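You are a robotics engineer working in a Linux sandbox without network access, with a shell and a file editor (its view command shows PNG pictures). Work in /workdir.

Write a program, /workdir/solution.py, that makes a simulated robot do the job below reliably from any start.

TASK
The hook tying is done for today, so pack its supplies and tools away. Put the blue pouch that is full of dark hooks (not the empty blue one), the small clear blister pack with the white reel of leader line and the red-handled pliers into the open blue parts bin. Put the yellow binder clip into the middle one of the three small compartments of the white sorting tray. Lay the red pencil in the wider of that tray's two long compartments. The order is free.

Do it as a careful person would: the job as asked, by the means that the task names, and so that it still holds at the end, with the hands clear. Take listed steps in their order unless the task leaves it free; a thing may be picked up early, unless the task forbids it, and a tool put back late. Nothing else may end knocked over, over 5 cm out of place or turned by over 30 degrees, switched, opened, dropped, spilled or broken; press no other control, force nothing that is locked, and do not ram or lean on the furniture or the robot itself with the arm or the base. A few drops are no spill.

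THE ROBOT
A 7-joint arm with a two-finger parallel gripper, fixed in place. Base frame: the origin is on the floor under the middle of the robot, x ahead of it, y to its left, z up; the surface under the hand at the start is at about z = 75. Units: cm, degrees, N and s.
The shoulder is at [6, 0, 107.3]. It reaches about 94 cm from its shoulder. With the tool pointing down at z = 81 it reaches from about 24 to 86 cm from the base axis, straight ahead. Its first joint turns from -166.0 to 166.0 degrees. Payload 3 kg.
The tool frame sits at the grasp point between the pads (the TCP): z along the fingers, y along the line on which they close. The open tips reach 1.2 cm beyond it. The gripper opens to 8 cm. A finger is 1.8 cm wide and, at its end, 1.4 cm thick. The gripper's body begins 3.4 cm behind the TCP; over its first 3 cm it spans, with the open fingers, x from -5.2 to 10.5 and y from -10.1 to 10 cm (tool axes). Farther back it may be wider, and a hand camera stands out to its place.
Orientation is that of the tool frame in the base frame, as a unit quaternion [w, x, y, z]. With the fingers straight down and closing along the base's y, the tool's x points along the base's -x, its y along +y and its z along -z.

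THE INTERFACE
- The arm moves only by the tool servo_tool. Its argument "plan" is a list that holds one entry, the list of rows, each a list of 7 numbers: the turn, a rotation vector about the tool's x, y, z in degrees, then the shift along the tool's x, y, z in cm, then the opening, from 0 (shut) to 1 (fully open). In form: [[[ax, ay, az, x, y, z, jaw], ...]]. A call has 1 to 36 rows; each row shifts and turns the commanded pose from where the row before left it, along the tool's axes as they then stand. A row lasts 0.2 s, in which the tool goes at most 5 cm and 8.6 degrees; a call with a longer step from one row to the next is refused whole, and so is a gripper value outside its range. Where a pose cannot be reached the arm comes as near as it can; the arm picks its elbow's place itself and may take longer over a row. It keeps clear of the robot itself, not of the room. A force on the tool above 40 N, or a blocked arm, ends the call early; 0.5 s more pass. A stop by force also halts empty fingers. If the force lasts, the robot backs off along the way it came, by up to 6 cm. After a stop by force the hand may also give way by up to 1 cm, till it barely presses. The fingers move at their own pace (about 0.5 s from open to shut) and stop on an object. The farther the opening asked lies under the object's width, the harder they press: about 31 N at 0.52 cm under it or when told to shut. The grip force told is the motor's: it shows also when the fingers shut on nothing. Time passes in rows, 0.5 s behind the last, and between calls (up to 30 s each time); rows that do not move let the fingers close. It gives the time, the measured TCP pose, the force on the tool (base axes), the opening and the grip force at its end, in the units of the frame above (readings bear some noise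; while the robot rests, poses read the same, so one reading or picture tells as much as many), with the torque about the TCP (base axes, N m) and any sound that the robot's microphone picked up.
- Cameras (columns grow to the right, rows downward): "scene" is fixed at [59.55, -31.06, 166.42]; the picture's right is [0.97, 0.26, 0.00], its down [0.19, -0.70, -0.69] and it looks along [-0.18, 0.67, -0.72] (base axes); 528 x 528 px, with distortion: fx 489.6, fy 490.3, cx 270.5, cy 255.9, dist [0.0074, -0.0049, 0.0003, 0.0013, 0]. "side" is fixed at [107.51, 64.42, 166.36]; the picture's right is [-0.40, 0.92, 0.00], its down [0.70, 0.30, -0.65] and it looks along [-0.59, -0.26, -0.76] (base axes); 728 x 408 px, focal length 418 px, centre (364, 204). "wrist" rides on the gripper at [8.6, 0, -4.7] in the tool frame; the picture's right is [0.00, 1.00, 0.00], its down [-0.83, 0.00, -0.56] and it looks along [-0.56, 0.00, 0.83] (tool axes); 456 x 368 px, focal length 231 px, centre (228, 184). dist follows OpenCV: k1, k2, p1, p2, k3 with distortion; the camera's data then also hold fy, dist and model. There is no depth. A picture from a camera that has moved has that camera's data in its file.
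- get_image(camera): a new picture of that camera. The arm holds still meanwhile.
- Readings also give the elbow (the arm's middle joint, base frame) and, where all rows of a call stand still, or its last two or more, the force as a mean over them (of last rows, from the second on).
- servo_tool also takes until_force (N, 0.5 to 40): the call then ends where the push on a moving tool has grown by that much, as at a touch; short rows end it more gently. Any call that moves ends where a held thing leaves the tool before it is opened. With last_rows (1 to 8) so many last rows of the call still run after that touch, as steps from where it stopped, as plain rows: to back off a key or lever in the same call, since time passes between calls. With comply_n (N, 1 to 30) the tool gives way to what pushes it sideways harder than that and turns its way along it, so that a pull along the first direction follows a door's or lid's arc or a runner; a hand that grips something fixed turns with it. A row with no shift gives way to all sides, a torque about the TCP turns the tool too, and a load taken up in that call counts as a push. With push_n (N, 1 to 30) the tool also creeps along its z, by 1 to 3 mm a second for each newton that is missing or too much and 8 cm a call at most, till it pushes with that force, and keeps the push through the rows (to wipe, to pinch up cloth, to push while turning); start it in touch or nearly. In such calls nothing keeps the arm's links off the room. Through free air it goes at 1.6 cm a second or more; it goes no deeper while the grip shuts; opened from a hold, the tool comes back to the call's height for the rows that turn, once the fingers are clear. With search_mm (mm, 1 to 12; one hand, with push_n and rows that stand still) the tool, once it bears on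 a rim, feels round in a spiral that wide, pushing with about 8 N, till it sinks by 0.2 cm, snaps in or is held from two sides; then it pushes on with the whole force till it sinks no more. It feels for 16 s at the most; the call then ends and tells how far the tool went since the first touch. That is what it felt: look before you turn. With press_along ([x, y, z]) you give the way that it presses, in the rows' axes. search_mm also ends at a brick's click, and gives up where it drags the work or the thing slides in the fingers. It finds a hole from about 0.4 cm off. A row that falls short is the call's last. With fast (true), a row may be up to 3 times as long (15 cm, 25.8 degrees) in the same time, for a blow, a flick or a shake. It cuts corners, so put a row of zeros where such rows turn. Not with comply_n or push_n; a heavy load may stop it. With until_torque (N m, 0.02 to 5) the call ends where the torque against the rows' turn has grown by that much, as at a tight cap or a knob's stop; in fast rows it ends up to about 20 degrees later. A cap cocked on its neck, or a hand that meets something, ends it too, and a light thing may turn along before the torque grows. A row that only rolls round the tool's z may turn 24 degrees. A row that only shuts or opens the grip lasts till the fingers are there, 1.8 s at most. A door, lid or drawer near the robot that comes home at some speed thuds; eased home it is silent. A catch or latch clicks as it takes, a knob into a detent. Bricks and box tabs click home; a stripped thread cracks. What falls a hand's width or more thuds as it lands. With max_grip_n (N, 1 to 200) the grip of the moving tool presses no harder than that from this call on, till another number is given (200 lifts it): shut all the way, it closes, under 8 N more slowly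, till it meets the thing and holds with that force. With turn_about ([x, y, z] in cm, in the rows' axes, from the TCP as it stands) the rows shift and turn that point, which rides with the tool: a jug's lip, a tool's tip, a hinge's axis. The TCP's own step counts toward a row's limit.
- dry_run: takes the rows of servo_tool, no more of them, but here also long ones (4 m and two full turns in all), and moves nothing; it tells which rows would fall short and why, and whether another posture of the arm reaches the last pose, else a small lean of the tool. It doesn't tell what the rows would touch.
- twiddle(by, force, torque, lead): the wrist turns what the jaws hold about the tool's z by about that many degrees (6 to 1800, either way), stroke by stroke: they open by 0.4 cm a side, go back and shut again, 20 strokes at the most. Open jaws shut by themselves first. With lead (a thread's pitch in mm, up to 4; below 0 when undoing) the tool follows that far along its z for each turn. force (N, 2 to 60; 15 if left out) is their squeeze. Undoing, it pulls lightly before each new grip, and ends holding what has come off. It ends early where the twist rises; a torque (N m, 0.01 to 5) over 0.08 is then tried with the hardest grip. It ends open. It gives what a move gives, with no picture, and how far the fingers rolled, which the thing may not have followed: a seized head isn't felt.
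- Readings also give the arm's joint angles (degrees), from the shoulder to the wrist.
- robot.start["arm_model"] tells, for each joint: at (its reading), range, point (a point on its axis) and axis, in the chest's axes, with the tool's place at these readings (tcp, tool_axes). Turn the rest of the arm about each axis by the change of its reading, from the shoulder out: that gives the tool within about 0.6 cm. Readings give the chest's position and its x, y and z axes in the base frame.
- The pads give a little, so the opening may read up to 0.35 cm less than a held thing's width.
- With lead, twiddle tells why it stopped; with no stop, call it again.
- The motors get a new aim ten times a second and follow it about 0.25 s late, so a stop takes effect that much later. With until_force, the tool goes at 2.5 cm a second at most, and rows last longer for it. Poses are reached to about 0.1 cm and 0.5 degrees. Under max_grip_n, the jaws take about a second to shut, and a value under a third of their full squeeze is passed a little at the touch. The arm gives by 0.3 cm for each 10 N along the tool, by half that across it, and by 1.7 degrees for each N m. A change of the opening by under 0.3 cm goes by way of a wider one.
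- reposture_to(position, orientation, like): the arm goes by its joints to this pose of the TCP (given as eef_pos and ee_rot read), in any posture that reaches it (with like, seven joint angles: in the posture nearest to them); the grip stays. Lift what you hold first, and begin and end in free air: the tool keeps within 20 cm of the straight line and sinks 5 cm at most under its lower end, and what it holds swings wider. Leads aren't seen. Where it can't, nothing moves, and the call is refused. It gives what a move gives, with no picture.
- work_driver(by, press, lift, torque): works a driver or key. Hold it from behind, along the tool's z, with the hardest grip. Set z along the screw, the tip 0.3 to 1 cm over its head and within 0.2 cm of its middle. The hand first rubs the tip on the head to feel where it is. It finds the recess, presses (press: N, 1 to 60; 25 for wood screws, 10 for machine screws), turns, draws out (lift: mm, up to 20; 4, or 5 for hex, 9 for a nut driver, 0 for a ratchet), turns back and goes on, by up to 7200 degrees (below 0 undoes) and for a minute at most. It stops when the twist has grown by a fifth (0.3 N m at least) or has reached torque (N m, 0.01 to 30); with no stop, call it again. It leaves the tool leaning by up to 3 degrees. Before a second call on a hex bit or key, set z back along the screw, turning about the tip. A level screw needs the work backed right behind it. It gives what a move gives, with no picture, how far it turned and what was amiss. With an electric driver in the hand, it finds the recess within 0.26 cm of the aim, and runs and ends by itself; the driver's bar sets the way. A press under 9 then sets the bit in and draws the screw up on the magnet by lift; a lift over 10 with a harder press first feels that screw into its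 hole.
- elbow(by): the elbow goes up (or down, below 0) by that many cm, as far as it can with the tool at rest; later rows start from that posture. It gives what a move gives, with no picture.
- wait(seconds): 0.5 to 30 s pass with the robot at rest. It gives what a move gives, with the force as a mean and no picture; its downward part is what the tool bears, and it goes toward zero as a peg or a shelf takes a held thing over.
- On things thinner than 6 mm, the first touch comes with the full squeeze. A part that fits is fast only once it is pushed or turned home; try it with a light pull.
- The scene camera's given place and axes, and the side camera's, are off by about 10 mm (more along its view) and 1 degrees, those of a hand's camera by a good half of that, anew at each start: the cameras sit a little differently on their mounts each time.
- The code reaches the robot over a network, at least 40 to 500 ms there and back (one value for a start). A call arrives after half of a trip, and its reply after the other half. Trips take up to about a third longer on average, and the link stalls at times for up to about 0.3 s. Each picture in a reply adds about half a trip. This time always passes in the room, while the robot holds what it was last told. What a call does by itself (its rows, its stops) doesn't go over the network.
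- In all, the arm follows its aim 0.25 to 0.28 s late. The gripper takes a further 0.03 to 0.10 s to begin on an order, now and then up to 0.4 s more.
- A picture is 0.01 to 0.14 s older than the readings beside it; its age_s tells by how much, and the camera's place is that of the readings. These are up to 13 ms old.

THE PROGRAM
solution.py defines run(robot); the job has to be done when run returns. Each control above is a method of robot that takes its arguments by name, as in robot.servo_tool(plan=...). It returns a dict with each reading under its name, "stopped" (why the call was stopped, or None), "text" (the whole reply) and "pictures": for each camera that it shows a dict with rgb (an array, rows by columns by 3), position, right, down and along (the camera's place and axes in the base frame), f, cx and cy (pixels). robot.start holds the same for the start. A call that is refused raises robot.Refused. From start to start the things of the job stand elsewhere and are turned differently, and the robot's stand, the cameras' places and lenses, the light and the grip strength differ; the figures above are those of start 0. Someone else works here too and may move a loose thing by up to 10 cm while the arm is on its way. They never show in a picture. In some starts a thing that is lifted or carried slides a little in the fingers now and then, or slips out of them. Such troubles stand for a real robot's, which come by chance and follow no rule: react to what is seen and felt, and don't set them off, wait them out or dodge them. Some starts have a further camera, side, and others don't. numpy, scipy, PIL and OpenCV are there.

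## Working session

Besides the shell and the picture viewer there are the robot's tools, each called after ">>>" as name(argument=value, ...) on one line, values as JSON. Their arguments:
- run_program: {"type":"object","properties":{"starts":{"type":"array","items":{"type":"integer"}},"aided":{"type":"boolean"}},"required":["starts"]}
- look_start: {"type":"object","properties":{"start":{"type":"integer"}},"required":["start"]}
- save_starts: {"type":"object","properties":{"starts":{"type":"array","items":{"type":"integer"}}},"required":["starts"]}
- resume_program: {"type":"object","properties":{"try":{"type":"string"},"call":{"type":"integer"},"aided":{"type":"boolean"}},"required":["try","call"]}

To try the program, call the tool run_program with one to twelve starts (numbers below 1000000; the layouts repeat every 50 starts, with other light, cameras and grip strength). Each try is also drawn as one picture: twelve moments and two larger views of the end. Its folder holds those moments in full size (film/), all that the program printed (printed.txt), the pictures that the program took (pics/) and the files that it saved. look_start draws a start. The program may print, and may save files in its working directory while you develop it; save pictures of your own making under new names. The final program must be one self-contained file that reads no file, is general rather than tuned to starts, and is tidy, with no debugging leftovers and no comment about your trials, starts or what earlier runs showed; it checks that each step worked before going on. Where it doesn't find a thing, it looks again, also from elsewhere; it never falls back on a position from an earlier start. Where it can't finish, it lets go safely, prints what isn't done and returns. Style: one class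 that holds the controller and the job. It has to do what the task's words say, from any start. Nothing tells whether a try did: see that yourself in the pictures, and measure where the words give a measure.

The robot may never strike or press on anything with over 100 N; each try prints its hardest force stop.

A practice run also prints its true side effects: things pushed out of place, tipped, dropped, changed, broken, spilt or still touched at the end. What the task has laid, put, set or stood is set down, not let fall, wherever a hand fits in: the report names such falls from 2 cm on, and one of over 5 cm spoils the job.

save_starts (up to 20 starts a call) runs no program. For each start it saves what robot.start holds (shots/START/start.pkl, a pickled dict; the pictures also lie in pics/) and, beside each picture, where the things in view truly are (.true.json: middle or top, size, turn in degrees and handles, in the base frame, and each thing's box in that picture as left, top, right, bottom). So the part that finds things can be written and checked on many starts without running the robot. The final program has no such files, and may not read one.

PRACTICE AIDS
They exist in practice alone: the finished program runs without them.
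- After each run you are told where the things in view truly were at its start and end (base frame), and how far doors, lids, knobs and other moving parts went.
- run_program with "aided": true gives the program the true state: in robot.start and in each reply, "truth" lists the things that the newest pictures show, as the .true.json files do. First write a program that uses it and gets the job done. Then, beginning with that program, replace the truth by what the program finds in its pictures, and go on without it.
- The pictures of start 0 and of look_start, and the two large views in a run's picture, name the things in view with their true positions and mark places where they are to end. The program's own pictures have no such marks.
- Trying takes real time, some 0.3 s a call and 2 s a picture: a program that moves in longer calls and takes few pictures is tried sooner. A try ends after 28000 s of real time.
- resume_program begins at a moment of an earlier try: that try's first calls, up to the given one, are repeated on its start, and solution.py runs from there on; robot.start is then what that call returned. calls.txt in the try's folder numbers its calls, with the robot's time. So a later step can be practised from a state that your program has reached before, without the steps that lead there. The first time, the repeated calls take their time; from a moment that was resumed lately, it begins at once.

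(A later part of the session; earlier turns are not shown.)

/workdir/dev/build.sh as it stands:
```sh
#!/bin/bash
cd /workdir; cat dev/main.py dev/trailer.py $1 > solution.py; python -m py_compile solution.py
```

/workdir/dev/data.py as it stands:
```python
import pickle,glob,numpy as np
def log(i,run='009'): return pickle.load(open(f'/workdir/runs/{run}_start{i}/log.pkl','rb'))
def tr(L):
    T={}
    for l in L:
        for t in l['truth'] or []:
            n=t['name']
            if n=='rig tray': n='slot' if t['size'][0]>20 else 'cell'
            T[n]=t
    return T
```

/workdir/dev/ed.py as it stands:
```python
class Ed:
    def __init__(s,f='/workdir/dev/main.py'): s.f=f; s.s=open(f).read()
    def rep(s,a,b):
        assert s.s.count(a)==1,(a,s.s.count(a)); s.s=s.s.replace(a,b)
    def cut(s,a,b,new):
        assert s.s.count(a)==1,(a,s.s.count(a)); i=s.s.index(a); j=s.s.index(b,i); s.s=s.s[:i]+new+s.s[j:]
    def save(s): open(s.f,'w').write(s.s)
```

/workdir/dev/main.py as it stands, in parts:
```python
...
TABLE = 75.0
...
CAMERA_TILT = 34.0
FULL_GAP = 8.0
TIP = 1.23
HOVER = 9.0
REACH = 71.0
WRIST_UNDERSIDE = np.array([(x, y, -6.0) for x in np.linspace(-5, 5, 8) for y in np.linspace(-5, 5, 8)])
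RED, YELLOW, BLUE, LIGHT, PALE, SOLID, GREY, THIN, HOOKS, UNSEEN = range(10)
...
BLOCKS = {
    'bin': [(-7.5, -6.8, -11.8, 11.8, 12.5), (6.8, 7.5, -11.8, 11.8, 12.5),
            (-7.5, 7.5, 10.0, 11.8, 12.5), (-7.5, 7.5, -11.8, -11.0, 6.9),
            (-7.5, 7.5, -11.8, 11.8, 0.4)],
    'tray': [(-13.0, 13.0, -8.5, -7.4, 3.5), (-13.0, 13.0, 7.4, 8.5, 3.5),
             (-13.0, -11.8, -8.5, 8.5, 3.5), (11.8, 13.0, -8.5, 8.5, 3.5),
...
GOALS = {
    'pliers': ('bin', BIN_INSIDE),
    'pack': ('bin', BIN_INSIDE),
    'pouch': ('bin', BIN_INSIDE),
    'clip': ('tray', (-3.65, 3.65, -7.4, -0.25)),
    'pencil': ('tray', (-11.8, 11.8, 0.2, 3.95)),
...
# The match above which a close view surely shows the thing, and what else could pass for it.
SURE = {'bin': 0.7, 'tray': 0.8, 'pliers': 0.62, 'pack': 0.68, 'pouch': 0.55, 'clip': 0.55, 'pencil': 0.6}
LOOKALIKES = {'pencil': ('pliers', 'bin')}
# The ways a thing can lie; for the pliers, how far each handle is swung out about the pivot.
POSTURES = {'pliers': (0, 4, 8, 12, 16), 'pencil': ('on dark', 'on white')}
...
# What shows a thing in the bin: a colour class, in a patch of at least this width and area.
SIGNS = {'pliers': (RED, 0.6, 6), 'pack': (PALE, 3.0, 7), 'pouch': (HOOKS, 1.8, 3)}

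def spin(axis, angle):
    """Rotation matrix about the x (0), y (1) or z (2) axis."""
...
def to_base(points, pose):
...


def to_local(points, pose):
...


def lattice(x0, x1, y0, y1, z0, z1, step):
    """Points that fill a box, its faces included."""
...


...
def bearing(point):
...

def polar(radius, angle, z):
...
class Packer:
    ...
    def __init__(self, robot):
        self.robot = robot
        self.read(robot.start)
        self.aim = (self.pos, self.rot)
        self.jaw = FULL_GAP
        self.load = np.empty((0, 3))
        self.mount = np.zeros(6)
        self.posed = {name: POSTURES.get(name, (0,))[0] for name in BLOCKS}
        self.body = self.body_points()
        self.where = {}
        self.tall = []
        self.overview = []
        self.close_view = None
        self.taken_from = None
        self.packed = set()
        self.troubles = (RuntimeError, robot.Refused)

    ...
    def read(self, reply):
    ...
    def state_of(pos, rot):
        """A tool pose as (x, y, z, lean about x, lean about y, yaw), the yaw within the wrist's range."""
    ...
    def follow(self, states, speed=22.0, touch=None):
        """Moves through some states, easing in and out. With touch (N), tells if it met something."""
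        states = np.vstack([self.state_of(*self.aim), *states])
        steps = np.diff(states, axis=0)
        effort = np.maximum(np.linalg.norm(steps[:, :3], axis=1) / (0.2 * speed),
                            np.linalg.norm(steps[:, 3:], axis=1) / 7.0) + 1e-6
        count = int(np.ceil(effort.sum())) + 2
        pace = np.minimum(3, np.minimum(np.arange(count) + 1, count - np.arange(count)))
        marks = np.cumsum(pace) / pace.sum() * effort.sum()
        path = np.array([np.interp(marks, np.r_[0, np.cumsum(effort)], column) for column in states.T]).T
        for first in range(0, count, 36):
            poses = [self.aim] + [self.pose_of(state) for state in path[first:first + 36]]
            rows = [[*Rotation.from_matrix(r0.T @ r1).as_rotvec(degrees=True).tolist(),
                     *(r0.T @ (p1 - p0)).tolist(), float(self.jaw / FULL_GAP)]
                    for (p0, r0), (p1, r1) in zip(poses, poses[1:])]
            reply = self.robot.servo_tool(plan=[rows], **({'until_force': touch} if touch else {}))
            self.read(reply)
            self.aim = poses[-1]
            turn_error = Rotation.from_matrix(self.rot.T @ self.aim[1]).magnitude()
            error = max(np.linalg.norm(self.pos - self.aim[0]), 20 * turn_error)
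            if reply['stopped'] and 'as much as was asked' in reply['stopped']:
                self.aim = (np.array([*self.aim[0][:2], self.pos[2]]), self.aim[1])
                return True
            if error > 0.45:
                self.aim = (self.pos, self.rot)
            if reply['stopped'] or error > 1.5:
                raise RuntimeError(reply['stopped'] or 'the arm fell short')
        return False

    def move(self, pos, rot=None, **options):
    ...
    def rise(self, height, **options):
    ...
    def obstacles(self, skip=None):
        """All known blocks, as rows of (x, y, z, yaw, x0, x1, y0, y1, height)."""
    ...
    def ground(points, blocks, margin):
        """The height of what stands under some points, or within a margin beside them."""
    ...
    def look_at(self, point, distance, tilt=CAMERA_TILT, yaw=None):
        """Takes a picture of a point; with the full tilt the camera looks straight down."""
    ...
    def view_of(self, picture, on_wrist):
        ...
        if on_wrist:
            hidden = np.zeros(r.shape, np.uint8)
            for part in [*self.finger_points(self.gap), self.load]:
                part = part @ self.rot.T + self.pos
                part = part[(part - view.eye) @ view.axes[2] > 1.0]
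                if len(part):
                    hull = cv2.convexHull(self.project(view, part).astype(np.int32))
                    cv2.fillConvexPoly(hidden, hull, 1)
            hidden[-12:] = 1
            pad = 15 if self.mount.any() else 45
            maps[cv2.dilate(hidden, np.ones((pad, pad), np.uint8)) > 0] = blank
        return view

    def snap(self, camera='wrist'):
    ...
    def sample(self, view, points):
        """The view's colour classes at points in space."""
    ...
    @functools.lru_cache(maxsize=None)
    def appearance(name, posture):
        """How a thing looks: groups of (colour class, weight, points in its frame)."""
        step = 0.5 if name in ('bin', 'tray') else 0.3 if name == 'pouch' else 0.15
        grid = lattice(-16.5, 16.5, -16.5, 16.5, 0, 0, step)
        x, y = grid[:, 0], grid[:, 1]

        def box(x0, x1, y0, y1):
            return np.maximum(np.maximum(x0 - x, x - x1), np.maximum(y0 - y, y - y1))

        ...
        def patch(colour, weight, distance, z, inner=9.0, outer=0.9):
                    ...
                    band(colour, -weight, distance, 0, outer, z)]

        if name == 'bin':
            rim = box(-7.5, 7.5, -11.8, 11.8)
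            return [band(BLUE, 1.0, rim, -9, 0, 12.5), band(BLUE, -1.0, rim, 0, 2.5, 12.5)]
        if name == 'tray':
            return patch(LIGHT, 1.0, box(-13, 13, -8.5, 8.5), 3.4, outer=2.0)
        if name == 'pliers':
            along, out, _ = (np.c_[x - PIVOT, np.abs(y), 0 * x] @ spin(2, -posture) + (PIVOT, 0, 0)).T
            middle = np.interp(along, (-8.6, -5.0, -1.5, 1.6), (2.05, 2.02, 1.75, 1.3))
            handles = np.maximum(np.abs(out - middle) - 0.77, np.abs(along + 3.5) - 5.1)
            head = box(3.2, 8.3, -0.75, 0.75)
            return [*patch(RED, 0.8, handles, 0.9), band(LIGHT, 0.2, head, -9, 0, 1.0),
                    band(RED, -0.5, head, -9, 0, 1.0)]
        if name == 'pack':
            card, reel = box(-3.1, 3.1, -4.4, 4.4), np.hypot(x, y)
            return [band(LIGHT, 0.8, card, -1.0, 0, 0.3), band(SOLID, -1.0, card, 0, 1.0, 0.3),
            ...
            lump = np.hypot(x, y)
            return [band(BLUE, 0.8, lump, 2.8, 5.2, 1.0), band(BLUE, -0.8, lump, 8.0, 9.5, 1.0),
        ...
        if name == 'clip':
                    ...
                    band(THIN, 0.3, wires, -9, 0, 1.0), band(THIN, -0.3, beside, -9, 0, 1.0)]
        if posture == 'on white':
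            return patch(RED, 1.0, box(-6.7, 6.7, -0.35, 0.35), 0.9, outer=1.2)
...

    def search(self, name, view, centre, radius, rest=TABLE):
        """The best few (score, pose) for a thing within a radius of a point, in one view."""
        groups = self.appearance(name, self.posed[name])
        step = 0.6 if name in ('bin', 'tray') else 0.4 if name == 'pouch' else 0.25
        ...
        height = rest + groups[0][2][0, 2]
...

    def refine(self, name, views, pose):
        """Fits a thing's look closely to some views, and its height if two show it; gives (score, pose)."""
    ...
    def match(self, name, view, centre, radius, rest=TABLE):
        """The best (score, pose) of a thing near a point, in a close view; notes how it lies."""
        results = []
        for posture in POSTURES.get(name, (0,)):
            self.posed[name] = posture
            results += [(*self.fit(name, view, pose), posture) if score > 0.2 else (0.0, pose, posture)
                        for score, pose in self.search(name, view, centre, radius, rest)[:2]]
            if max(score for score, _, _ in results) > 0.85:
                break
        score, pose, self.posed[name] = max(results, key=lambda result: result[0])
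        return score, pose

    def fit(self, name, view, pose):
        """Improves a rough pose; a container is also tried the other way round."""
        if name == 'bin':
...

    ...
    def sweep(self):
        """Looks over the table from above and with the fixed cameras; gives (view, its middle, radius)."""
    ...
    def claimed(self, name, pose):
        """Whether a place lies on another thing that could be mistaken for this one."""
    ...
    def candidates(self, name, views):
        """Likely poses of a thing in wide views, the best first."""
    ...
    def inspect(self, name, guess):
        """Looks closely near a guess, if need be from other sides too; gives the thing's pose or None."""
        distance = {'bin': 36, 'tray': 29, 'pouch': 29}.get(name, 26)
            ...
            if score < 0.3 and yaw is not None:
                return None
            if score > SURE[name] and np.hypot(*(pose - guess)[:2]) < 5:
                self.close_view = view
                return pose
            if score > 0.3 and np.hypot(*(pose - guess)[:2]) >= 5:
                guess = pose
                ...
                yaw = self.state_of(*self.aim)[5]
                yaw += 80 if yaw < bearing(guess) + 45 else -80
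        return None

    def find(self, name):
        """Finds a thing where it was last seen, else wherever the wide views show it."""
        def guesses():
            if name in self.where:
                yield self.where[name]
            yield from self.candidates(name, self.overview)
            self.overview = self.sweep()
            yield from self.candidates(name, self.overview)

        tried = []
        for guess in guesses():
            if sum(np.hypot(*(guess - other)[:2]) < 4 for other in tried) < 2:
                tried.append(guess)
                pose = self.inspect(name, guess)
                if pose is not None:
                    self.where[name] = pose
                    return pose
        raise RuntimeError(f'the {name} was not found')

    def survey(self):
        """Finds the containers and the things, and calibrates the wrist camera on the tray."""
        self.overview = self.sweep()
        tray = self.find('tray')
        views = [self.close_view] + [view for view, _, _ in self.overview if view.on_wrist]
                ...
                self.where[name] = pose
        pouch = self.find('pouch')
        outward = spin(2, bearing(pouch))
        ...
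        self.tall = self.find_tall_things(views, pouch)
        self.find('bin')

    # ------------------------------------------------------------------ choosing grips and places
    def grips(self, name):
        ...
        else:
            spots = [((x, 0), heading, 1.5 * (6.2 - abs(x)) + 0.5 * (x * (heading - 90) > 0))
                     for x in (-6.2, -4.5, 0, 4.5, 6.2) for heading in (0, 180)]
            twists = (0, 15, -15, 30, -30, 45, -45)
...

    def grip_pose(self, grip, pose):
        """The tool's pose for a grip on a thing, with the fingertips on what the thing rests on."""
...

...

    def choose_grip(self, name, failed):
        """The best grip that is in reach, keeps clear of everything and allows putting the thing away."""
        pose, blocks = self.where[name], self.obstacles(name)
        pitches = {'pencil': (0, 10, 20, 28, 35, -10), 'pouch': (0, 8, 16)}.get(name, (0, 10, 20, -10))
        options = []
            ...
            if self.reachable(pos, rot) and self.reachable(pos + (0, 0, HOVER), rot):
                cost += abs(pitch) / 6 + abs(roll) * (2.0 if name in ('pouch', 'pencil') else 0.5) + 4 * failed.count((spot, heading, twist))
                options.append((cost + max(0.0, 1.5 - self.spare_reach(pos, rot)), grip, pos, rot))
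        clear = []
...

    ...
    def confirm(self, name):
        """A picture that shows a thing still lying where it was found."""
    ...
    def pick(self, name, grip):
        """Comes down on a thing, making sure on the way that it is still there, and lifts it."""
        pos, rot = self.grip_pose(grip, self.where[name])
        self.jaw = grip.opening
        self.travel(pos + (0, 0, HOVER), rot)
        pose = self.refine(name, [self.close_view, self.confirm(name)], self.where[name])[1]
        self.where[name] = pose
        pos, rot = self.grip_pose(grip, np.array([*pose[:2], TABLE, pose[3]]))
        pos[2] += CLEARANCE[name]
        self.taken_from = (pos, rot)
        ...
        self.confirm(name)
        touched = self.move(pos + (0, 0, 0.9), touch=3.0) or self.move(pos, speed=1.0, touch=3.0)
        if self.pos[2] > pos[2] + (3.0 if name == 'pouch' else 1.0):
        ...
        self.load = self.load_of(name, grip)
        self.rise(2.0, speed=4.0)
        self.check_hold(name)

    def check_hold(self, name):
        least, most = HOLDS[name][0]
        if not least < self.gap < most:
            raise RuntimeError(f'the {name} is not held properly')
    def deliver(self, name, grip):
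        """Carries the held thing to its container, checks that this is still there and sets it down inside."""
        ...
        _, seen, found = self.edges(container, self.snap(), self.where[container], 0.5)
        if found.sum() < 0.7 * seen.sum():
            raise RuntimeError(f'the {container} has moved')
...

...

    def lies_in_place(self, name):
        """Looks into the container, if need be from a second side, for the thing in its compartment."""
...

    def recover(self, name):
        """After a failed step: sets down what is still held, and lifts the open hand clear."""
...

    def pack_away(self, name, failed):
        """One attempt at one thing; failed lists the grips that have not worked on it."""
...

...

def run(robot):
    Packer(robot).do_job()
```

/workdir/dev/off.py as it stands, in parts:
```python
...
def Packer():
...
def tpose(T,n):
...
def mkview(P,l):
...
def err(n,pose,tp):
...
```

View /workdir/dev/a.png

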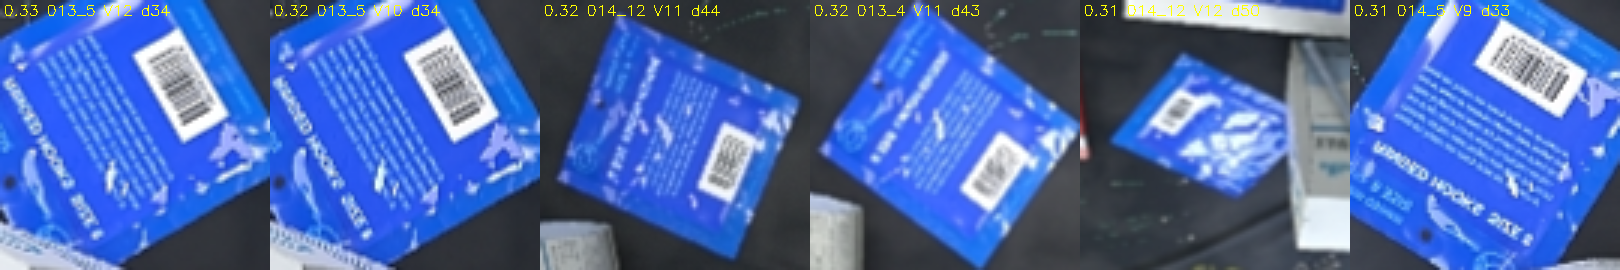

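```bash
cd /workdir && export OMP_NUM_THREADS=1 OPENBLAS_NUM_THREADS=1; cat > dev/e7.py <<'EOF'
import sys; sys.path.insert(0,'/workdir/dev')
from ed import Ed
e=Ed()
e.rep("patch(RED, 1.0, box(-6.7, 6.7, -0.35, 0.35), 0.9, outer=1.2)","patch(RED, 1.2, box(-6.7, 6.7, -0.35, 0.35), 0.4, outer=1.0)")
e.save()
EOF
python dev/e7.py; cat > dev/t6.py <<'EOF'
exec(open('/workdir/dev/off.py').read())
import re
for r,s in [('013',s) for s in (1,2,4,5,6,7,8,9,10,11)]+[('014',12),('012',0),('011',3)]:
    L=log(s,r); T=tr(L[:6]); P=Packer(); t=tpose(T,'pencil'); vs=[]; P.where={n:tpose(tr(L[:16]),n) for n in ('pliers',)}
    for l in L[:6]:
        v=mkview(P,l)
        if l['cam']=='wrist' and l['p'][2]>108: vs.append((v,polar(60,bearing(l['p']),TABLE),38))
    out=[]
    for po in POSTURES['pencil']:
        P.posed['pencil']=po
        f=[(sc,np.hypot(*(p[:2]-t[:2]))) for v,c,rad in vs for sc,p in P.search('pencil',v,c,rad) if not P.claimed('pencil',p)]
        out.append('%s true %.2f false %.2f'%(po,max([a for a,d in f if d<5] or [0]),max(a for a,d in f if d>=9)))
    m=re.search(r'match\(pencil,V(\d+)',open(f'runs/{r}_start{s}/trace.txt').read())
    if m:
        l=L[int(m.group(1))]; P.mount=l['mount']; v=mkview(P,l); t=tpose(tr([l]),'pencil')
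        for po in POSTURES['pencil']:
            P.posed['pencil']=po; sc,p=P.refine('pencil',[v],P.search('pencil',v,t,14)[0][1]); out.append('%.2f %s'%(sc,err('pencil',p,t)[[0,1,3]].round(1)))
    print(r,s,*out)
EOF
python dev/t6.py
```

```text
013 1 on dark true 0.77 false 0.21 on white true 0.95 false 0.14
013 2 on dark true 0.72 false 0.30 on white true 0.94 false 0.21
013 4 on dark true 0.79 false 0.35 on white true 0.95 false 0.41 0.88 [ 0.4 -0.1  0.4] 1.07 [ 0.5 -0.1  0.4]
013 5 on dark true 0.68 false 0.23 on white true 0.86 false 0.00
013 6 on dark true 0.74 false 0.21 on white true 0.94 false 0.17 0.88 [ 0.4  0.  -0. ] 1.06 [ 0.5 -0.   0.4]
013 7 on dark true 0.74 false 0.20 on white true 0.91 false 0.21
013 8 on dark true 0.72 false 0.21 on white true 0.87 false 0.22 0.87 [0.3 0.1 0.1] 1.03 [ 0.4  0.1 -0.6]
013 9 on dark true 0.78 false 0.22 on white true 0.98 false 0.21
013 10 on dark true 0.75 false 0.24 on white true 0.96 false 0.24 0.89 [ 0.2  0.  -0.5] 1.09 [ 0.3  0.  -0.2]
013 11 on dark true 0.71 false 0.20 on white true 0.86 false 0.00 0.83 [0.2 0.  0.4] 0.97 [0.6 0.1 0.6]
014 12 on dark true 0.55 false 0.24 on white true 0.72 false 0.30
012 0 on dark true 0.73 false 0.25 on white true 0.94 false 0.00 0.71 [ 0.3 -0.   0.3] 0.69 [0.4 0.  0.4]
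011 3 on dark true 0.78 false 0.28 on white true 0.98 false 0.00 0.88 [ 0.2 -0.  -0.1] 1.05 [ 0.4 -0.1 -0.1]
```

```bash
cd /workdir && export OMP_NUM_THREADS=1 OPENBLAS_NUM_THREADS=1; cat > dev/e8.py <<'EOF'
import sys; sys.path.insert(0,'/workdir/dev')
from ed import Ed
e=Ed()
e.cut("# The ways a thing can lie","PIVOT =","# The pliers may lie open: each handle swung out by one of these angles about the pivot.\nSWINGS = (0, 4, 8, 12, 16)\n")
e.rep("        self.posed = {name: POSTURES.get(name, (0,))[0] for name in BLOCKS}\n","        self.swing = 0\n")
e.rep("def appearance(name, posture):","def appearance(name, swing):")
e.rep("spin(2, -posture)","spin(2, -swing)")
e.cut("        if posture == 'on white':","\n    def search","        return patch(RED, 1.1, box(-6.7, 6.7, -0.35, 0.35), 0.4, outer=1.0)\n")
e.s=e.s.replace("self.appearance(name, self.posed[name])","self.appearance(name, self.swing)")
e.cut("        results = []\n        for posture in","    def fit(self",'''        results = []
        for swing in SWINGS if name == 'pliers' else (self.swing,):
            self.swing = swing
            results += [(*self.fit(name, view, pose), swing) if score > 0.2 else (0.0, pose, swing)
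                        for score, pose in self.search(name, view, centre, radius, rest)[:2]
                        if not self.claimed(name, pose)]
            if any(score > 0.85 for score, _, _ in results):
                break
        score, pose, self.swing = max(results, key=lambda result: result[0], default=(0.0, centre, self.swing))
        return score, pose

''')
e.rep("self.posed[name]","self.swing")
e.rep("'clip': 0.55, 'pencil': 0.6}","'clip': 0.55, 'pencil': 0.5}")
e.rep("(-6.2, -4.5, 0, 4.5, 6.2)","(-6.0, -4.0, 0, 4.0, 6.0)")
e.rep("1.5 * (6.2 - abs(x))","1.5 * (6.0 - abs(x))")
e.rep("        self.taken_from = None\n","        self.taken_from = None\n        self.tried = {name: [] for name in GOALS}\n")
e.rep("        self.load = np.empty((0, 3))\n        self.mount","        self.load = np.empty((0, 3))\n        self.covered = None\n        self.mount")
e.rep('''            hidden[-12:] = 1
''','''            hidden[-12:] = 1
            if self.covered is not None:
                hidden[self.covered] = 1
''')
e.cut("    def find(self","    def survey",'''    def find(self, name):
        """Finds a thing where it was last seen, else wherever the wide views show it; tells if it did."""
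        def guesses():
            if name in self.where:
                yield self.where[name]
            yield from self.candidates(name, self.overview)
            self.overview = self.sweep()
            yield from self.candidates(name, self.overview)

        tried = []
        for guess in guesses():
            if sum(np.hypot(*(guess - other)[:2]) < 4 for other in tried) < 2:
                tried.append(guess)
                if self.attempt(self.inspect, name, guess):
                    return True
        return False

    def require(self, name):
        if not self.find(name):
            raise RuntimeError(f'the {name} was not found')
        return self.where[name]

''')
e.rep('''"""Looks closely near a guess, if need be from other sides too; gives the thing's pose or None."""''','''"""Looks closely near a guess, if need be from other sides too; tells if the thing is there."""''')
e.rep('''                return None
            if score > SURE[name]''','''                return False
            if score > SURE[name]''')
e.rep('''                self.close_view = view
                return pose
''','''                self.close_view, self.where[name] = view, pose
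                return True
''')
e.rep('''                yaw += 80 if yaw < bearing(guess) + 45 else -80
        return None
''','''                yaw += 80 if yaw < bearing(guess) + 45 else -80
        return False
''')
e.rep("tray = self.find('tray')","tray = self.require('tray')")
e.rep("pouch = self.find('pouch')","pouch = self.require('pouch')")
e.rep("        self.find('bin')\n","        self.require('bin')\n        return True\n")
e.rep("def choose_grip(self, name, failed):","def choose_grip(self, name):")
e.rep("        pose, blocks = self.where[name], self.obstacles(name)\n        pitches","        pose, blocks = self.resting(name), self.obstacles(name)\n        pitches")
e.rep(" + 4 * failed.count((spot, heading, twist))\n","\n                cost += sum(2 + 2 * (old.heading == heading) for old in self.tried[name] if old.spot == spot)\n")
e.rep('''    def grip_pose(self, grip, pose):''','''    def resting(self, name):
        """A thing's pose, at the height of the table or of the part of the tray that it lies on."""
        pose = self.where[name]
        x0, x1, y0, y1, _ = BLOCKS[name][0]
        under = to_base(lattice(0.7 * x0, 0.7 * x1, 0.5 * y0, 0.5 * y1, 0, 0, 0.2), pose)
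        tray = np.array([(*self.where['tray'], *block) for block in BLOCKS['tray']])
        return np.array([*pose[:2], self.ground(under, tray, 0.0).max(), pose[3]])

    def grip_pose(self, grip, pose):''')
e.rep('''        pos, rot = self.grip_pose(grip, self.where[name])
        self.jaw = grip.opening''','''        pos, rot = self.grip_pose(grip, self.resting(name))
        self.jaw = grip.opening''')
e.rep('''        pose = self.refine(name, [self.close_view, self.confirm(name)], self.where[name])[1]
        self.where[name] = pose
        pos, rot = self.grip_pose(grip, np.array([*pose[:2], TABLE, pose[3]]))
''','''        self.where[name] = self.refine(name, [self.close_view, self.confirm(name)], self.where[name])[1]
        pos, rot = self.grip_pose(grip, self.resting(name))
''')
e.rep('''        touched = self.move(pos + (0, 0, 0.9)''','''        self.tried[name].append(grip)
        touched = self.move(pos + (0, 0, 0.9)''')
e.rep('''        self.rise(2.0, speed=4.0)
        self.check_hold(name)
''','''        self.rise(2.0, speed=4.0)
        if name == 'pouch':
            self.rise(6.0, speed=6.0)
            self.covered = self.snap().maps[..., BLUE] > 0.3
        self.check_hold(name)
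''')
e.rep("        if found.sum() < 0.7 * seen.sum():","        if seen.sum() > 8 and found.sum() < 0.65 * seen.sum():")
e.rep('''        self.load = np.empty((0, 3))
        self.set_jaw''','''        self.load, self.covered = np.empty((0, 3)), None
        self.set_jaw''')
e.cut("    def lies_in_place","    def recover",'''    def is_home(self, name, pose):
        """Whether a pose puts a thing's main part inside its compartment."""
        container, (x0, x1, y0, y1) = GOALS[name]
        half = {'pencil': 7.0, 'clip': 0.7}.get(name, 0.0)
        ends = to_local(to_base(lattice(-half, half, 0, 0, 0, 0, 7.0), pose), self.where[container])[:, :2]
        return bool(((ends > (x0 + 0.1, y0 + 0.1)) & (ends < (x1 - 0.1, y1 - 0.1))).all())

    def shows_inside(self, name, view):
        """Whether a view of its container shows a thing in its compartment."""
        container, (x0, x1, y0, y1) = GOALS[name]
        if container == 'tray':
            score, pose = self.match(name, view, self.where[container], 11, TABLE + 0.4)
            return score > 0.35 and self.is_home(name, pose)
        colour, width, area = SIGNS[name]
        u, v = np.meshgrid(np.arange(x0, x1, 0.2), np.arange(y0, y1, 0.2))
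        floor = self.sample(view, to_base(np.dstack([u, v, np.full(u.shape, 2.0)]), self.where[container]))
        disc = cv2.getStructuringElement(cv2.MORPH_ELLIPSE, (round(width / 0.2),) * 2)
        return cv2.morphologyEx(floor[..., colour].copy(), cv2.MORPH_OPEN, disc).sum() * 0.2 ** 2 > area

    def lies_in_place(self, name):
        """Looks into the container, if need be from other sides too, for the thing in its compartment."""
        container, (x0, x1, y0, y1) = GOALS[name]
        self.jaw = FULL_GAP
        yaw = None
        for tilt in (CAMERA_TILT, 26, CAMERA_TILT):
            middle = to_base(((x0 + x1) / 2, (y0 + y1) / 2, 0), self.where[container])
            view = self.look_at(middle, 34 if container == 'bin' else 26, tilt, yaw)
            fitting, pose = self.match(container, view, self.where[container], 12)
            if fitting > 0.6:
                self.where[container] = pose
                if self.shows_inside(name, view):
                    return True
            yaw = self.state_of(*self.aim)[5]
            yaw += 70 if yaw < bearing(middle) + 45 else -70
        return False

''')
e.cut("    def pack_away(self","def run(robot)",'''    def transfer(self, name):
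        grip = self.choose_grip(name)
        self.pick(name, grip)
        self.deliver(name, grip)
        return True

    def pack_away(self, name):
        """Tries till a thing is seen in its compartment; tells if it is."""
        for _ in range(ATTEMPTS):
            if not self.find(name) or self.is_home(name, self.where[name]):
                break
            if not self.attempt(self.transfer, name):
                self.recover(name)
                self.require(GOALS[name][0])
            elif self.lies_in_place(name):
                return True
        return self.lies_in_place(name)

    def attempt(self, step, *arguments):
        """Runs a step; if it meets trouble, says so and gives False."""
        try:
            return step(*arguments)
        except self.troubles as trouble:
            print(f'Trouble: {trouble}')
            return False

    def do_job(self):
        if self.attempt(self.survey) or self.attempt(self.survey):
            for name in [*GOALS] * 2:
                if name not in self.packed and self.attempt(self.pack_away, name):
                    self.packed.add(name)
        missing = [name for name in GOALS if name not in self.packed]
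        print('Not put away: ' + ', '.join(missing) if missing else 'Everything is put away.')


''')
e.rep("HOVER = 9.0\n","HOVER = 9.0\nATTEMPTS = 4\n")
e.rep("'pouch': (HOOKS, 1.8, 3)","'pouch': (HOOKS, 1.8, 6)")
e.save()
EOF
python dev/e8.py; sed -i "s/^TRACE = .*/TRACE = ['match', 'find_tall_things', 'choose_place', 'shows_inside']/" dev/trailer.py; dev/build.sh; grep -n "posed\|POSTURES\|failed" dev/main.py
```

```text
932:        """After a failed step: sets down what is still held, and lifts the open hand clear."""
```

>>> run_program(starts=[1,2,5,7,9,12,13,14], aided=true)

```text
start 1: the program ran to its end; ended at 253 s after 117 calls; force stops 0; side effects: none; picture: runs/015_start1/film.png
truly, at the start (base frame, cm): hook pouch middle [61.1, 56.7, 76.0]; blue bin top [80.1, 11.7, 75.4], turned 2.0 degrees; leader line pack middle [40.2, 29.1, 76.0], turned -142.0 degrees; binder clip middle [15.9, 49.8, 75.4], turned -85.0 degrees; rig tray top [21.8, 57.7, 75.4], turned -40.0 degrees; pliers middle [56.9, 19.9, 75.8], turned -102.0 degrees; pencil middle [66.5, 32.7, 75.4], turned 135.0 degrees; rig tray top [25.6, 62.2, 75.4], turned -40.0 degrees; clip jaw middle [15.9, 50.8, 75.9], turned to -0.0 degrees (shut 0.0, open 24.0); sorting tray middle [24.3, 60.6, 76.7], turned -40.0 degrees
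truly, at the end (base frame, cm): hook pouch middle [80.3, 8.1, 80.5]; blue bin top [80.1, 11.7, 75.4], turned 2.0 degrees; leader line pack middle [80.9, 9.3, 77.9], turned 93.0 degrees; binder clip middle [21.9, 57.6, 75.8], turned -134.0 degrees; rig tray top [21.8, 57.7, 75.4], turned -40.0 degrees; pliers middle [79.6, 11.4, 76.2], turned -89.0 degrees; pencil middle [26.0, 62.1, 75.8], turned 140.0 degrees; rig tray top [25.6, 62.2, 75.4], turned -40.0 degrees; sorting tray middle [24.3, 60.6, 76.7], turned -40.0 degrees; clip jaw middle [22.6, 58.3, 76.3], turned to -0.0 degrees (shut 0.0, open 24.0); spool of braid middle [30.4, 87.0, 76.1], turned -53.0 degrees; magnifying glass middle [40.3, 75.7, 75.9], turned 35.0 degrees; long wooden rule middle [28.2, 100.5, 75.1], turned 45.0 degrees; foam board middle [58.2, 57.8, 75.3], turned -54.0 degrees
truly, parts that move: clip jaw turns from 0 (shut) to 24 (open) degrees: -0 at the start, -0 to -0 on the way, -0 at the end
Everything is put away.

start 2: the program ran to its end; ended at 296 s after 131 calls; force stops 0; side effects: none; picture: runs/015_start2/film.png
truly, at the start (base frame, cm): hook pouch middle [54.0, 56.7, 76.0]; blue bin top [59.0, 5.4, 75.4], turned 40.0 degrees; leader line pack middle [19.5, 39.0, 76.0], turned 7.0 degrees; binder clip middle [34.8, 29.7, 75.4], turned 23.0 degrees; rig tray top [9.9, 56.4, 75.4], turned 7.0 degrees; pliers middle [47.4, 36.2, 75.8], turned 173.0 degrees; pencil middle [73.2, 20.0, 75.4], turned -110.0 degrees; rig tray top [9.1, 62.3, 75.4], turned 7.0 degrees; parts bin middle [59.0, 5.4, 81.2], turned 40.0 degrees; clip jaw middle [33.9, 29.3, 75.9], turned to -0.0 degrees (shut 0.0, open 24.0)
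truly, at the end (base frame, cm): hook pouch middle [60.3, 3.1, 80.5]; leader line pack middle [60.6, 3.6, 77.8], turned -50.0 degrees; binder clip middle [9.5, 57.2, 75.8], turned 97.0 degrees; rig tray top [9.9, 56.4, 75.4], turned 8.0 degrees; pliers middle [58.7, 4.7, 76.2], turned -50.0 degrees; pencil middle [8.5, 62.2, 75.8], turned 8.0 degrees; rig tray top [9.1, 62.3, 75.4], turned 8.0 degrees; sorting tray middle [9.4, 60.2, 76.7], turned 8.0 degrees; clip jaw middle [9.7, 56.2, 76.3], turned to -0.0 degrees (shut 0.0, open 24.0); spool of braid middle [23.3, 87.0, 76.1], turned -53.0 degrees; magnifying glass middle [33.2, 75.7, 75.9], turned 35.0 degrees
truly, parts that move: clip jaw turns from 0 (shut) to 24 (open) degrees: -0 at the start, -0 to -0 on the way, -0 at the end
Trouble: the pliers has moved
Everything is put away.

start 5: the program ran to its end; ended at 416 s after 183 calls; force stops 0; side effects: none; picture: runs/015_start5/film.png
truly, at the start (base frame, cm): hook pouch middle [54.0, 56.7, 76.0]; blue bin top [77.5, 11.2, 75.4], turned 97.0 degrees; leader line pack middle [31.5, 52.6, 76.0], turned -120.0 degrees; binder clip middle [24.3, 47.0, 75.4], turned 3.0 degrees; rig tray top [2.4, 55.9, 75.4], turned -51.0 degrees; pliers middle [35.1, 32.8, 75.8], turned -164.0 degrees; pencil middle [69.7, 49.9, 75.4], turned -146.0 degrees; rig tray top [7.0, 59.7, 75.4], turned -51.0 degrees; clip jaw middle [23.3, 47.0, 75.9], turned to -0.0 degrees (shut 0.0, open 24.0); sorting tray middle [5.3, 58.3, 76.7], turned -51.0 degrees
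truly, at the end (base frame, cm): hook pouch middle [76.5, 12.1, 79.1]; leader line pack middle [80.5, 9.6, 77.8], turned -165.0 degrees; binder clip middle [19.2, 49.2, 75.4], turned 38.0 degrees; rig tray top [2.4, 55.9, 75.4], turned -51.0 degrees; pliers middle [78.3, 10.6, 76.2], turned 7.0 degrees; pencil middle [6.7, 60.2, 75.8], turned -51.0 degrees; rig tray top [7.0, 59.7, 75.4], turned -51.0 degrees; sorting tray middle [5.3, 58.3, 76.7], turned -51.0 degrees; clip jaw middle [18.4, 48.5, 75.9], turned to -0.0 degrees (shut 0.0, open 24.0); spool of braid middle [23.3, 87.0, 76.1], turned -53.0 degrees; magnifying glass middle [33.2, 75.7, 75.9], turned 35.0 degrees
truly, parts that move: clip jaw turns from 0 (shut) to 24 (open) degrees: -0 at the start, -0 to -0 on the way, -0 at the end
Trouble: stopped in row 13: the held thing left the tool; the commanded pose is now the measured one
Trouble: there is no room to grip the clip
Trouble: there is no room to grip the clip
Trouble: there is no room to grip the clip
Trouble: the pencil is not held properly
Trouble: there is no room to grip the clip
Trouble: there is no room to grip the clip
Trouble: there is no room to grip the clip
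Trouble: there is no room to grip the clip
Not put away: clip

start 7: the program ran to its end; ended at 273 s after 132 calls; force stops 0; side effects: none; picture: runs/015_start7/film.png
truly, at the start (base frame, cm): hook pouch middle [54.0, 56.8, 76.0]; blue bin top [57.6, 9.9, 75.4], turned -80.0 degrees; leader line pack middle [33.7, 52.0, 76.0], turned -129.0 degrees; binder clip middle [23.3, 34.3, 75.4], turned 71.0 degrees; rig tray top [12.9, 62.9, 75.4], turned 95.0 degrees; pliers middle [33.4, 32.6, 75.8], turned -114.0 degrees; pencil middle [77.3, 33.3, 75.4], turned -47.0 degrees; rig tray top [7.0, 62.4, 75.4], turned 95.0 degrees; clip jaw middle [23.0, 33.3, 75.9], turned to -0.0 degrees (shut 0.0, open 24.0)
truly, at the end (base frame, cm): hook pouch middle [56.2, 10.4, 80.9]; blue bin top [57.6, 9.9, 75.4], turned -80.0 degrees; leader line pack middle [55.3, 8.6, 77.8], turned 10.0 degrees; binder clip middle [12.7, 63.0, 75.8], turned -179.0 degrees; rig tray top [12.9, 62.9, 75.4], turned 95.0 degrees; pliers middle [57.3, 10.6, 76.2], turned -170.0 degrees; pencil middle [7.1, 63.1, 75.8], turned -85.0 degrees; rig tray top [7.0, 62.4, 75.4], turned 95.0 degrees; sorting tray middle [9.1, 62.6, 76.7], turned 95.0 degrees; clip jaw middle [13.7, 63.0, 76.3], turned to -0.0 degrees (shut 0.0, open 24.0); spool of braid middle [23.3, 87.0, 76.1], turned -53.0 degrees; magnifying glass middle [33.2, 75.7, 75.9], turned 35.0 degrees; long wooden rule middle [21.1, 100.5, 75.1], turned 45.0 degrees
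truly, parts that move: clip jaw turns from 0 (shut) to 24 (open) degrees: -0 at the start, -0 to -0 on the way, -0 at the end
Trouble: stopped in row 10: the held thing left the tool; the commanded pose is now the measured one
Everything is put away.

start 9: the program ran to its end; ended at 263 s after 125 calls; force stops 1, the hardest at 40 N; side effects: none; picture: runs/015_start9/film.png
truly, at the start (base frame, cm): hook pouch middle [61.1, 56.7, 76.0]; blue bin top [61.8, 11.9, 75.4], turned 33.0 degrees; leader line pack middle [25.5, 45.1, 76.0], turned 155.0 degrees; binder clip middle [50.2, 43.1, 75.4], turned -140.0 degrees; rig tray top [7.7, 57.2, 75.4], turned -47.0 degrees; pliers middle [41.9, 29.0, 75.8], turned 69.0 degrees; pencil middle [65.9, 39.3, 75.4], turned -136.0 degrees; rig tray top [12.0, 61.3, 75.4], turned -47.0 degrees; parts bin middle [61.8, 11.9, 81.2], turned 33.0 degrees
truly, at the end (base frame, cm): hook pouch middle [63.3, 8.5, 79.6]; leader line pack middle [62.2, 9.0, 77.8], turned -57.0 degrees; binder clip middle [7.8, 57.2, 75.8], turned 133.0 degrees; rig tray top [7.7, 57.2, 75.4], turned -47.0 degrees; pliers middle [62.8, 11.8, 76.2], turned 123.0 degrees; pencil middle [12.4, 60.8, 75.8], turned 133.0 degrees; rig tray top [12.0, 61.3, 75.4], turned -47.0 degrees; sorting tray middle [10.5, 59.8, 76.7], turned -47.0 degrees; clip jaw middle [8.5, 56.4, 76.3], turned to -0.0 degrees (shut 0.0, open 24.0); spool of braid middle [30.4, 87.0, 76.1], turned -53.0 degrees; magnifying glass middle [40.3, 75.7, 75.9], turned 35.0 degrees; long wooden rule middle [28.2, 100.5, 75.1], turned 45.0 degrees
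truly, parts that move: clip jaw turns from 0 (shut) to 24 (open) degrees: -0 at the start, -0 to -0 on the way, -0 at the end
Everything is put away.

start 12: the program ran to its end; ended at 360 s after 165 calls; force stops 0; side effects: none; picture: runs/015_start12/film.png
truly, at the start (base frame, cm): hook pouch middle [56.8, -54.0, 76.0]; leader line pack middle [47.5, -34.6, 76.0], turned -42.0 degrees; binder clip middle [43.4, -26.1, 75.4], turned -11.0 degrees; rig tray top [64.5, -10.0, 75.4], turned 51.0 degrees; pliers middle [28.5, -45.2, 75.8], turned -49.0 degrees; pencil middle [54.8, -70.6, 75.4], turned 132.0 degrees; rig tray top [59.9, -6.3, 75.4], turned 51.0 degrees; clip jaw middle [42.4, -25.9, 75.9], turned to -0.0 degrees (shut 0.0, open 24.0)
truly, at the end (base frame, cm): hook pouch middle [16.4, -71.0, 78.3]; leader line pack middle [13.5, -74.7, 77.8], turned 133.0 degrees; binder clip middle [64.5, -9.9, 75.8], turned 51.0 degrees; rig tray top [64.4, -10.0, 75.4], turned 51.0 degrees; pliers middle [12.7, -72.1, 76.2], turned -53.0 degrees; pencil middle [59.7, -6.5, 75.8], turned 52.0 degrees; rig tray top [59.8, -6.2, 75.4], turned 51.0 degrees; sorting tray middle [61.4, -7.5, 76.7], turned 51.0 degrees; clip jaw middle [63.8, -10.7, 76.3], turned to -0.0 degrees (shut 0.0, open 24.0); spool of braid middle [87.0, -23.3, 76.1], turned -143.0 degrees; magnifying glass middle [75.7, -33.2, 75.9], turned -55.0 degrees
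truly, parts that move: clip jaw turns from 0 (shut) to 24 (open) degrees: -0 at the start, -0 to -0 on the way, -0 at the end
Trouble: stopped in row 24: the held thing left the tool; the commanded pose is now the measured one
Trouble: stopped in row 9: the held thing left the tool; the commanded pose is now the measured one
Trouble: stopped in row 7: the held thing left the tool; the commanded pose is now the measured one
Everything is put away.

start 13: the program ran to its end; ended at 279 s after 126 calls; force stops 0; side effects: none; picture: runs/015_start13/film.png
truly, at the start (base frame, cm): hook pouch middle [57.5, 53.2, 76.0]; blue bin top [75.9, 9.6, 75.4], turned -68.0 degrees; leader line pack middle [29.6, 44.7, 76.0], turned -147.0 degrees; binder clip middle [44.8, 46.1, 75.4], turned 159.0 degrees; rig tray top [11.1, 61.3, 75.4], turned -147.0 degrees; pliers middle [33.0, 27.4, 75.8], turned -30.0 degrees; pencil middle [77.4, 46.4, 75.4], turned 79.0 degrees; rig tray top [14.3, 56.3, 75.4], turned -147.0 degrees; sorting tray middle [13.2, 58.1, 76.7], turned -147.0 degrees
truly, at the end (base frame, cm): hook pouch middle [74.0, 8.2, 80.6]; blue bin top [75.9, 9.6, 75.4], turned -68.0 degrees; leader line pack middle [73.9, 7.7, 77.8], turned -158.0 degrees; rig tray top [11.1, 61.3, 75.4], turned -147.0 degrees; pliers middle [76.3, 9.0, 76.2], turned 21.0 degrees; pencil middle [14.9, 57.0, 75.8], turned -147.0 degrees; rig tray top [14.3, 56.3, 75.4], turned -147.0 degrees; sorting tray middle [13.2, 58.1, 76.7], turned -147.0 degrees; clip jaw middle [11.8, 60.5, 76.3], turned to -0.0 degrees (shut 0.0, open 24.0); spool of braid middle [26.9, 83.4, 76.1], turned -53.0 degrees; magnifying glass middle [36.8, 72.1, 75.9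], turned 35.0 degrees
truly, parts that move: clip jaw turns from 0 (shut) to 24 (open) degrees: -0 at the start, -0 to -0 on the way, -0 at the end
Trouble: the pliers has moved
Everything is put away.

start 14: the program ran to its end; ended at 251 s after 119 calls; force stops 0; side effects: none; picture: runs/015_start14/film.png
truly, at the start (base frame, cm): hook pouch middle [54.0, 63.8, 76.0]; blue bin top [70.1, 17.5, 75.4], turned -51.0 degrees; leader line pack middle [35.1, 59.5, 76.0], turned 39.0 degrees; binder clip middle [31.6, 36.8, 75.4], turned 100.0 degrees; rig tray top [7.0, 67.1, 75.4], turned -136.0 degrees; pliers middle [42.4, 27.6, 75.8], turned -48.0 degrees; pencil middle [58.1, 32.6, 75.4], turned -4.0 degrees; rig tray top [11.1, 62.8, 75.4], turned -136.0 degrees; clip jaw middle [31.8, 35.8, 75.9], turned to -0.0 degrees (shut 0.0, open 24.0)
truly, at the end (base frame, cm): hook pouch middle [68.8, 15.8, 80.4]; blue bin top [70.1, 17.5, 75.4], turned -51.0 degrees; leader line pack middle [68.9, 15.0, 77.8], turned 39.0 degrees; binder clip middle [7.0, 67.1, 75.8], turned 135.0 degrees; rig tray top [7.0, 67.1, 75.4], turned -136.0 degrees; pliers middle [70.2, 16.4, 76.2], turned 39.0 degrees; pencil middle [11.6, 63.5, 75.8], turned -135.0 degrees; rig tray top [11.1, 62.8, 75.4], turned -136.0 degrees; sorting tray middle [9.6, 64.3, 76.7], turned -136.0 degrees; clip jaw middle [7.7, 66.4, 76.3], turned to -0.0 degrees (shut 0.0, open 24.0); magnifying glass middle [33.2, 82.7, 75.9], turned 35.0 degrees; spool of braid middle [23.3, 94.0, 76.1], turned -53.0 degrees; foam board middle [51.2, 64.8, 75.3], turned -54.0 degrees
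truly, parts that move: clip jaw turns from 0 (shut) to 24 (open) degrees: -0 at the start, -0 to -0 on the way, -0 at the end
Everything is put away.
```

```bash
cd /workdir && export OMP_NUM_THREADS=1 OPENBLAS_NUM_THREADS=1; cat > dev/tb.sh <<'EOF'
#!/bin/bash
# troubles in runs: tb.sh glob before after
for d in /workdir/runs/$1; do grep -B${2:-3} -A${3:-0} "passed its limit\|left the tool\|^! \|fell short" $d/trace.txt | grep -v "match\|choose_place\|^--\|left the tool; the commanded pose is now the measured one')" | sed "s/^/${d##*start}: /" | sed 's/ T\[[^]]*\]//; s/{.spot.: \(.*\), .heading.: \(.*\), .twist.: \(.*\), .pitch.: \(.*\), .roll.: \(.*\), .opening[^}]*}/<\1 h\2 t\3 p\4 r\5>/; s/  */ /g; s/ q\[[^]]*\]//' | cut -c1-130; done
EOF
chmod +x dev/tb.sh; dev/tb.sh "015_start[79]" 4; dev/tb.sh "015_start12" 3;  dev/tb.sh "015_start5" 4 | grep -v "choose_grip\|find\|^5: #.*g[78]\.[0-9]* F.*\] $" | head -20; grep -h "shows_inside(pouch" runs/015*/trace.txt | tr '\n' ' '; args=""; for s in 1 2 5 7 9 12 13 14; do v=$(grep -h 'shows_inside(pouch' runs/015_start$s/trace.txt | head -1 | sed 's/.*V\([0-9]*\).*/\1/'); args="$args 015_start$s:$v"; done; v=$(grep -h 'match(clip' runs/015_start5/trace.txt | sed -n 2p | sed 's/.*V\([0-9]*\).*/\1/'); python dev/sv2.py 5 0.8 $args 015_start5:$v
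```

```text
7: #53 t120 p[33.93, 51.98, 76.52] g5.55 F[-0.5, -0.5, 0.4] 
7: #54 t121 p[33.96, 51.88, 78.46] g5.55 F[0.9, 0.5, 0.1] 
7: > deliver(pack,<(0, 0) h90 t0 p0 r0>)
7: #55 t124 p[41.88, 36.3, 84.5] g0.00 F[0.2, 0.8, 0.4] stopped in row 10: the held thing left the tool; the command 
9: #109 t238 p[61.31, 34.5, 85.01] g2.63 F[0.5, 0.1, -0.4] 
9: #111 t240 p[61.23, 34.5, 79.29] g2.63 F[-0.4, -0.8, -0.4] 
9: #113 t242 p[61.25, 34.49, 76.93] g2.63 F[0.1, 0.0, -0.5] 
9: #114 t244 p[61.25, 34.56, 76.21] g2.61 F[1.9, -0.9, 3.1] 
9: #115 t244 p[61.13, 34.65, 76.22] g1.70 F[-0.6, -0.4, 0.6] stopped in row 1: the force on the tool passed its limit at 
12: #56 t135 p[47.4, -34.55, 78.49] g5.53 F[0.6, -0.4, -0.5] 
12: > deliver(pack,<(0, 0) h90 t0 p0 r0>)
12: #57 t141 p[20.51, -65.94, 90.76] g0.00 F[-1.5, 0.0, 0.9] stopped in row 24: the held thing left the tool; the command ['heard:
12: #71 t165 p[26.73, -59.35, 78.7] g6.12 F[-0.2, -0.2, -0.3] 
12: > deliver(pack,<(0, 0) h270 t15 p10 r0>)
12: #72 t168 p[22.69, -63.94, 90.98] g0.00 F[-2.4, -1.7, -1.0] stopped in row 9: the held thing left the tool; the commande 
12: #86 t191 p[27.53, -58.96, 78.67] g5.54 F[0.0, 0.3, -0.7] 
12: > deliver(pack,<(0, 0) h270 t0 p0 r0>)
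12: #87 t194 p[25.74, -60.5, 90.24] g0.03 F[-1.7, 0.7, -0.3] stopped in row 7: the held thing left the tool; the commande 
5: #96 t251 p[23.0, 46.6, 76.39] g2.43 F[-0.2, -0.2, -0.4] 
5: #97 t253 p[23.04, 46.59, 78.3] g2.43 F[0.9, 0.4, 0.0] 
5: > deliver(clip,<(0, 0) h0 t0 p0 r0>)
5: #98 t256 p[13.16, 50.61, 81.95] g0.00 F[-1.9, 0.5, 0.3] stopped in row 13: the held thing left the tool; the command 
5: #131 t316 p[64.48, 45.89, 77.13] g2.59 F[0.2, 0.0, -1.1] 
5: #132 t318 p[64.34, 45.92, 76.64] g2.59 F[-0.4, 0.0, 0.7] stopped in row 6: the force on the tool changed by as much a 
5: #133 t319 p[64.46, 45.91, 76.64] g2.59 F[0.0, 0.6, 0.6] 
5: #134 t321 p[64.52, 45.92, 76.95] g0.00 F[0.6, 0.3, 4.1] 
5: ! pick RuntimeError('the pencil is not held properly')
  shows_inside(pouch,V29) = True   shows_inside(pouch,V41) = True   shows_inside(pouch,V33) = True   shows_inside(pouch,V29) = True   shows_inside(pouch,V34) = True   shows_inside(pouch,V30) = True   shows_inside(pouch,V33) = True   shows_inside(pouch,V29) = True 
```

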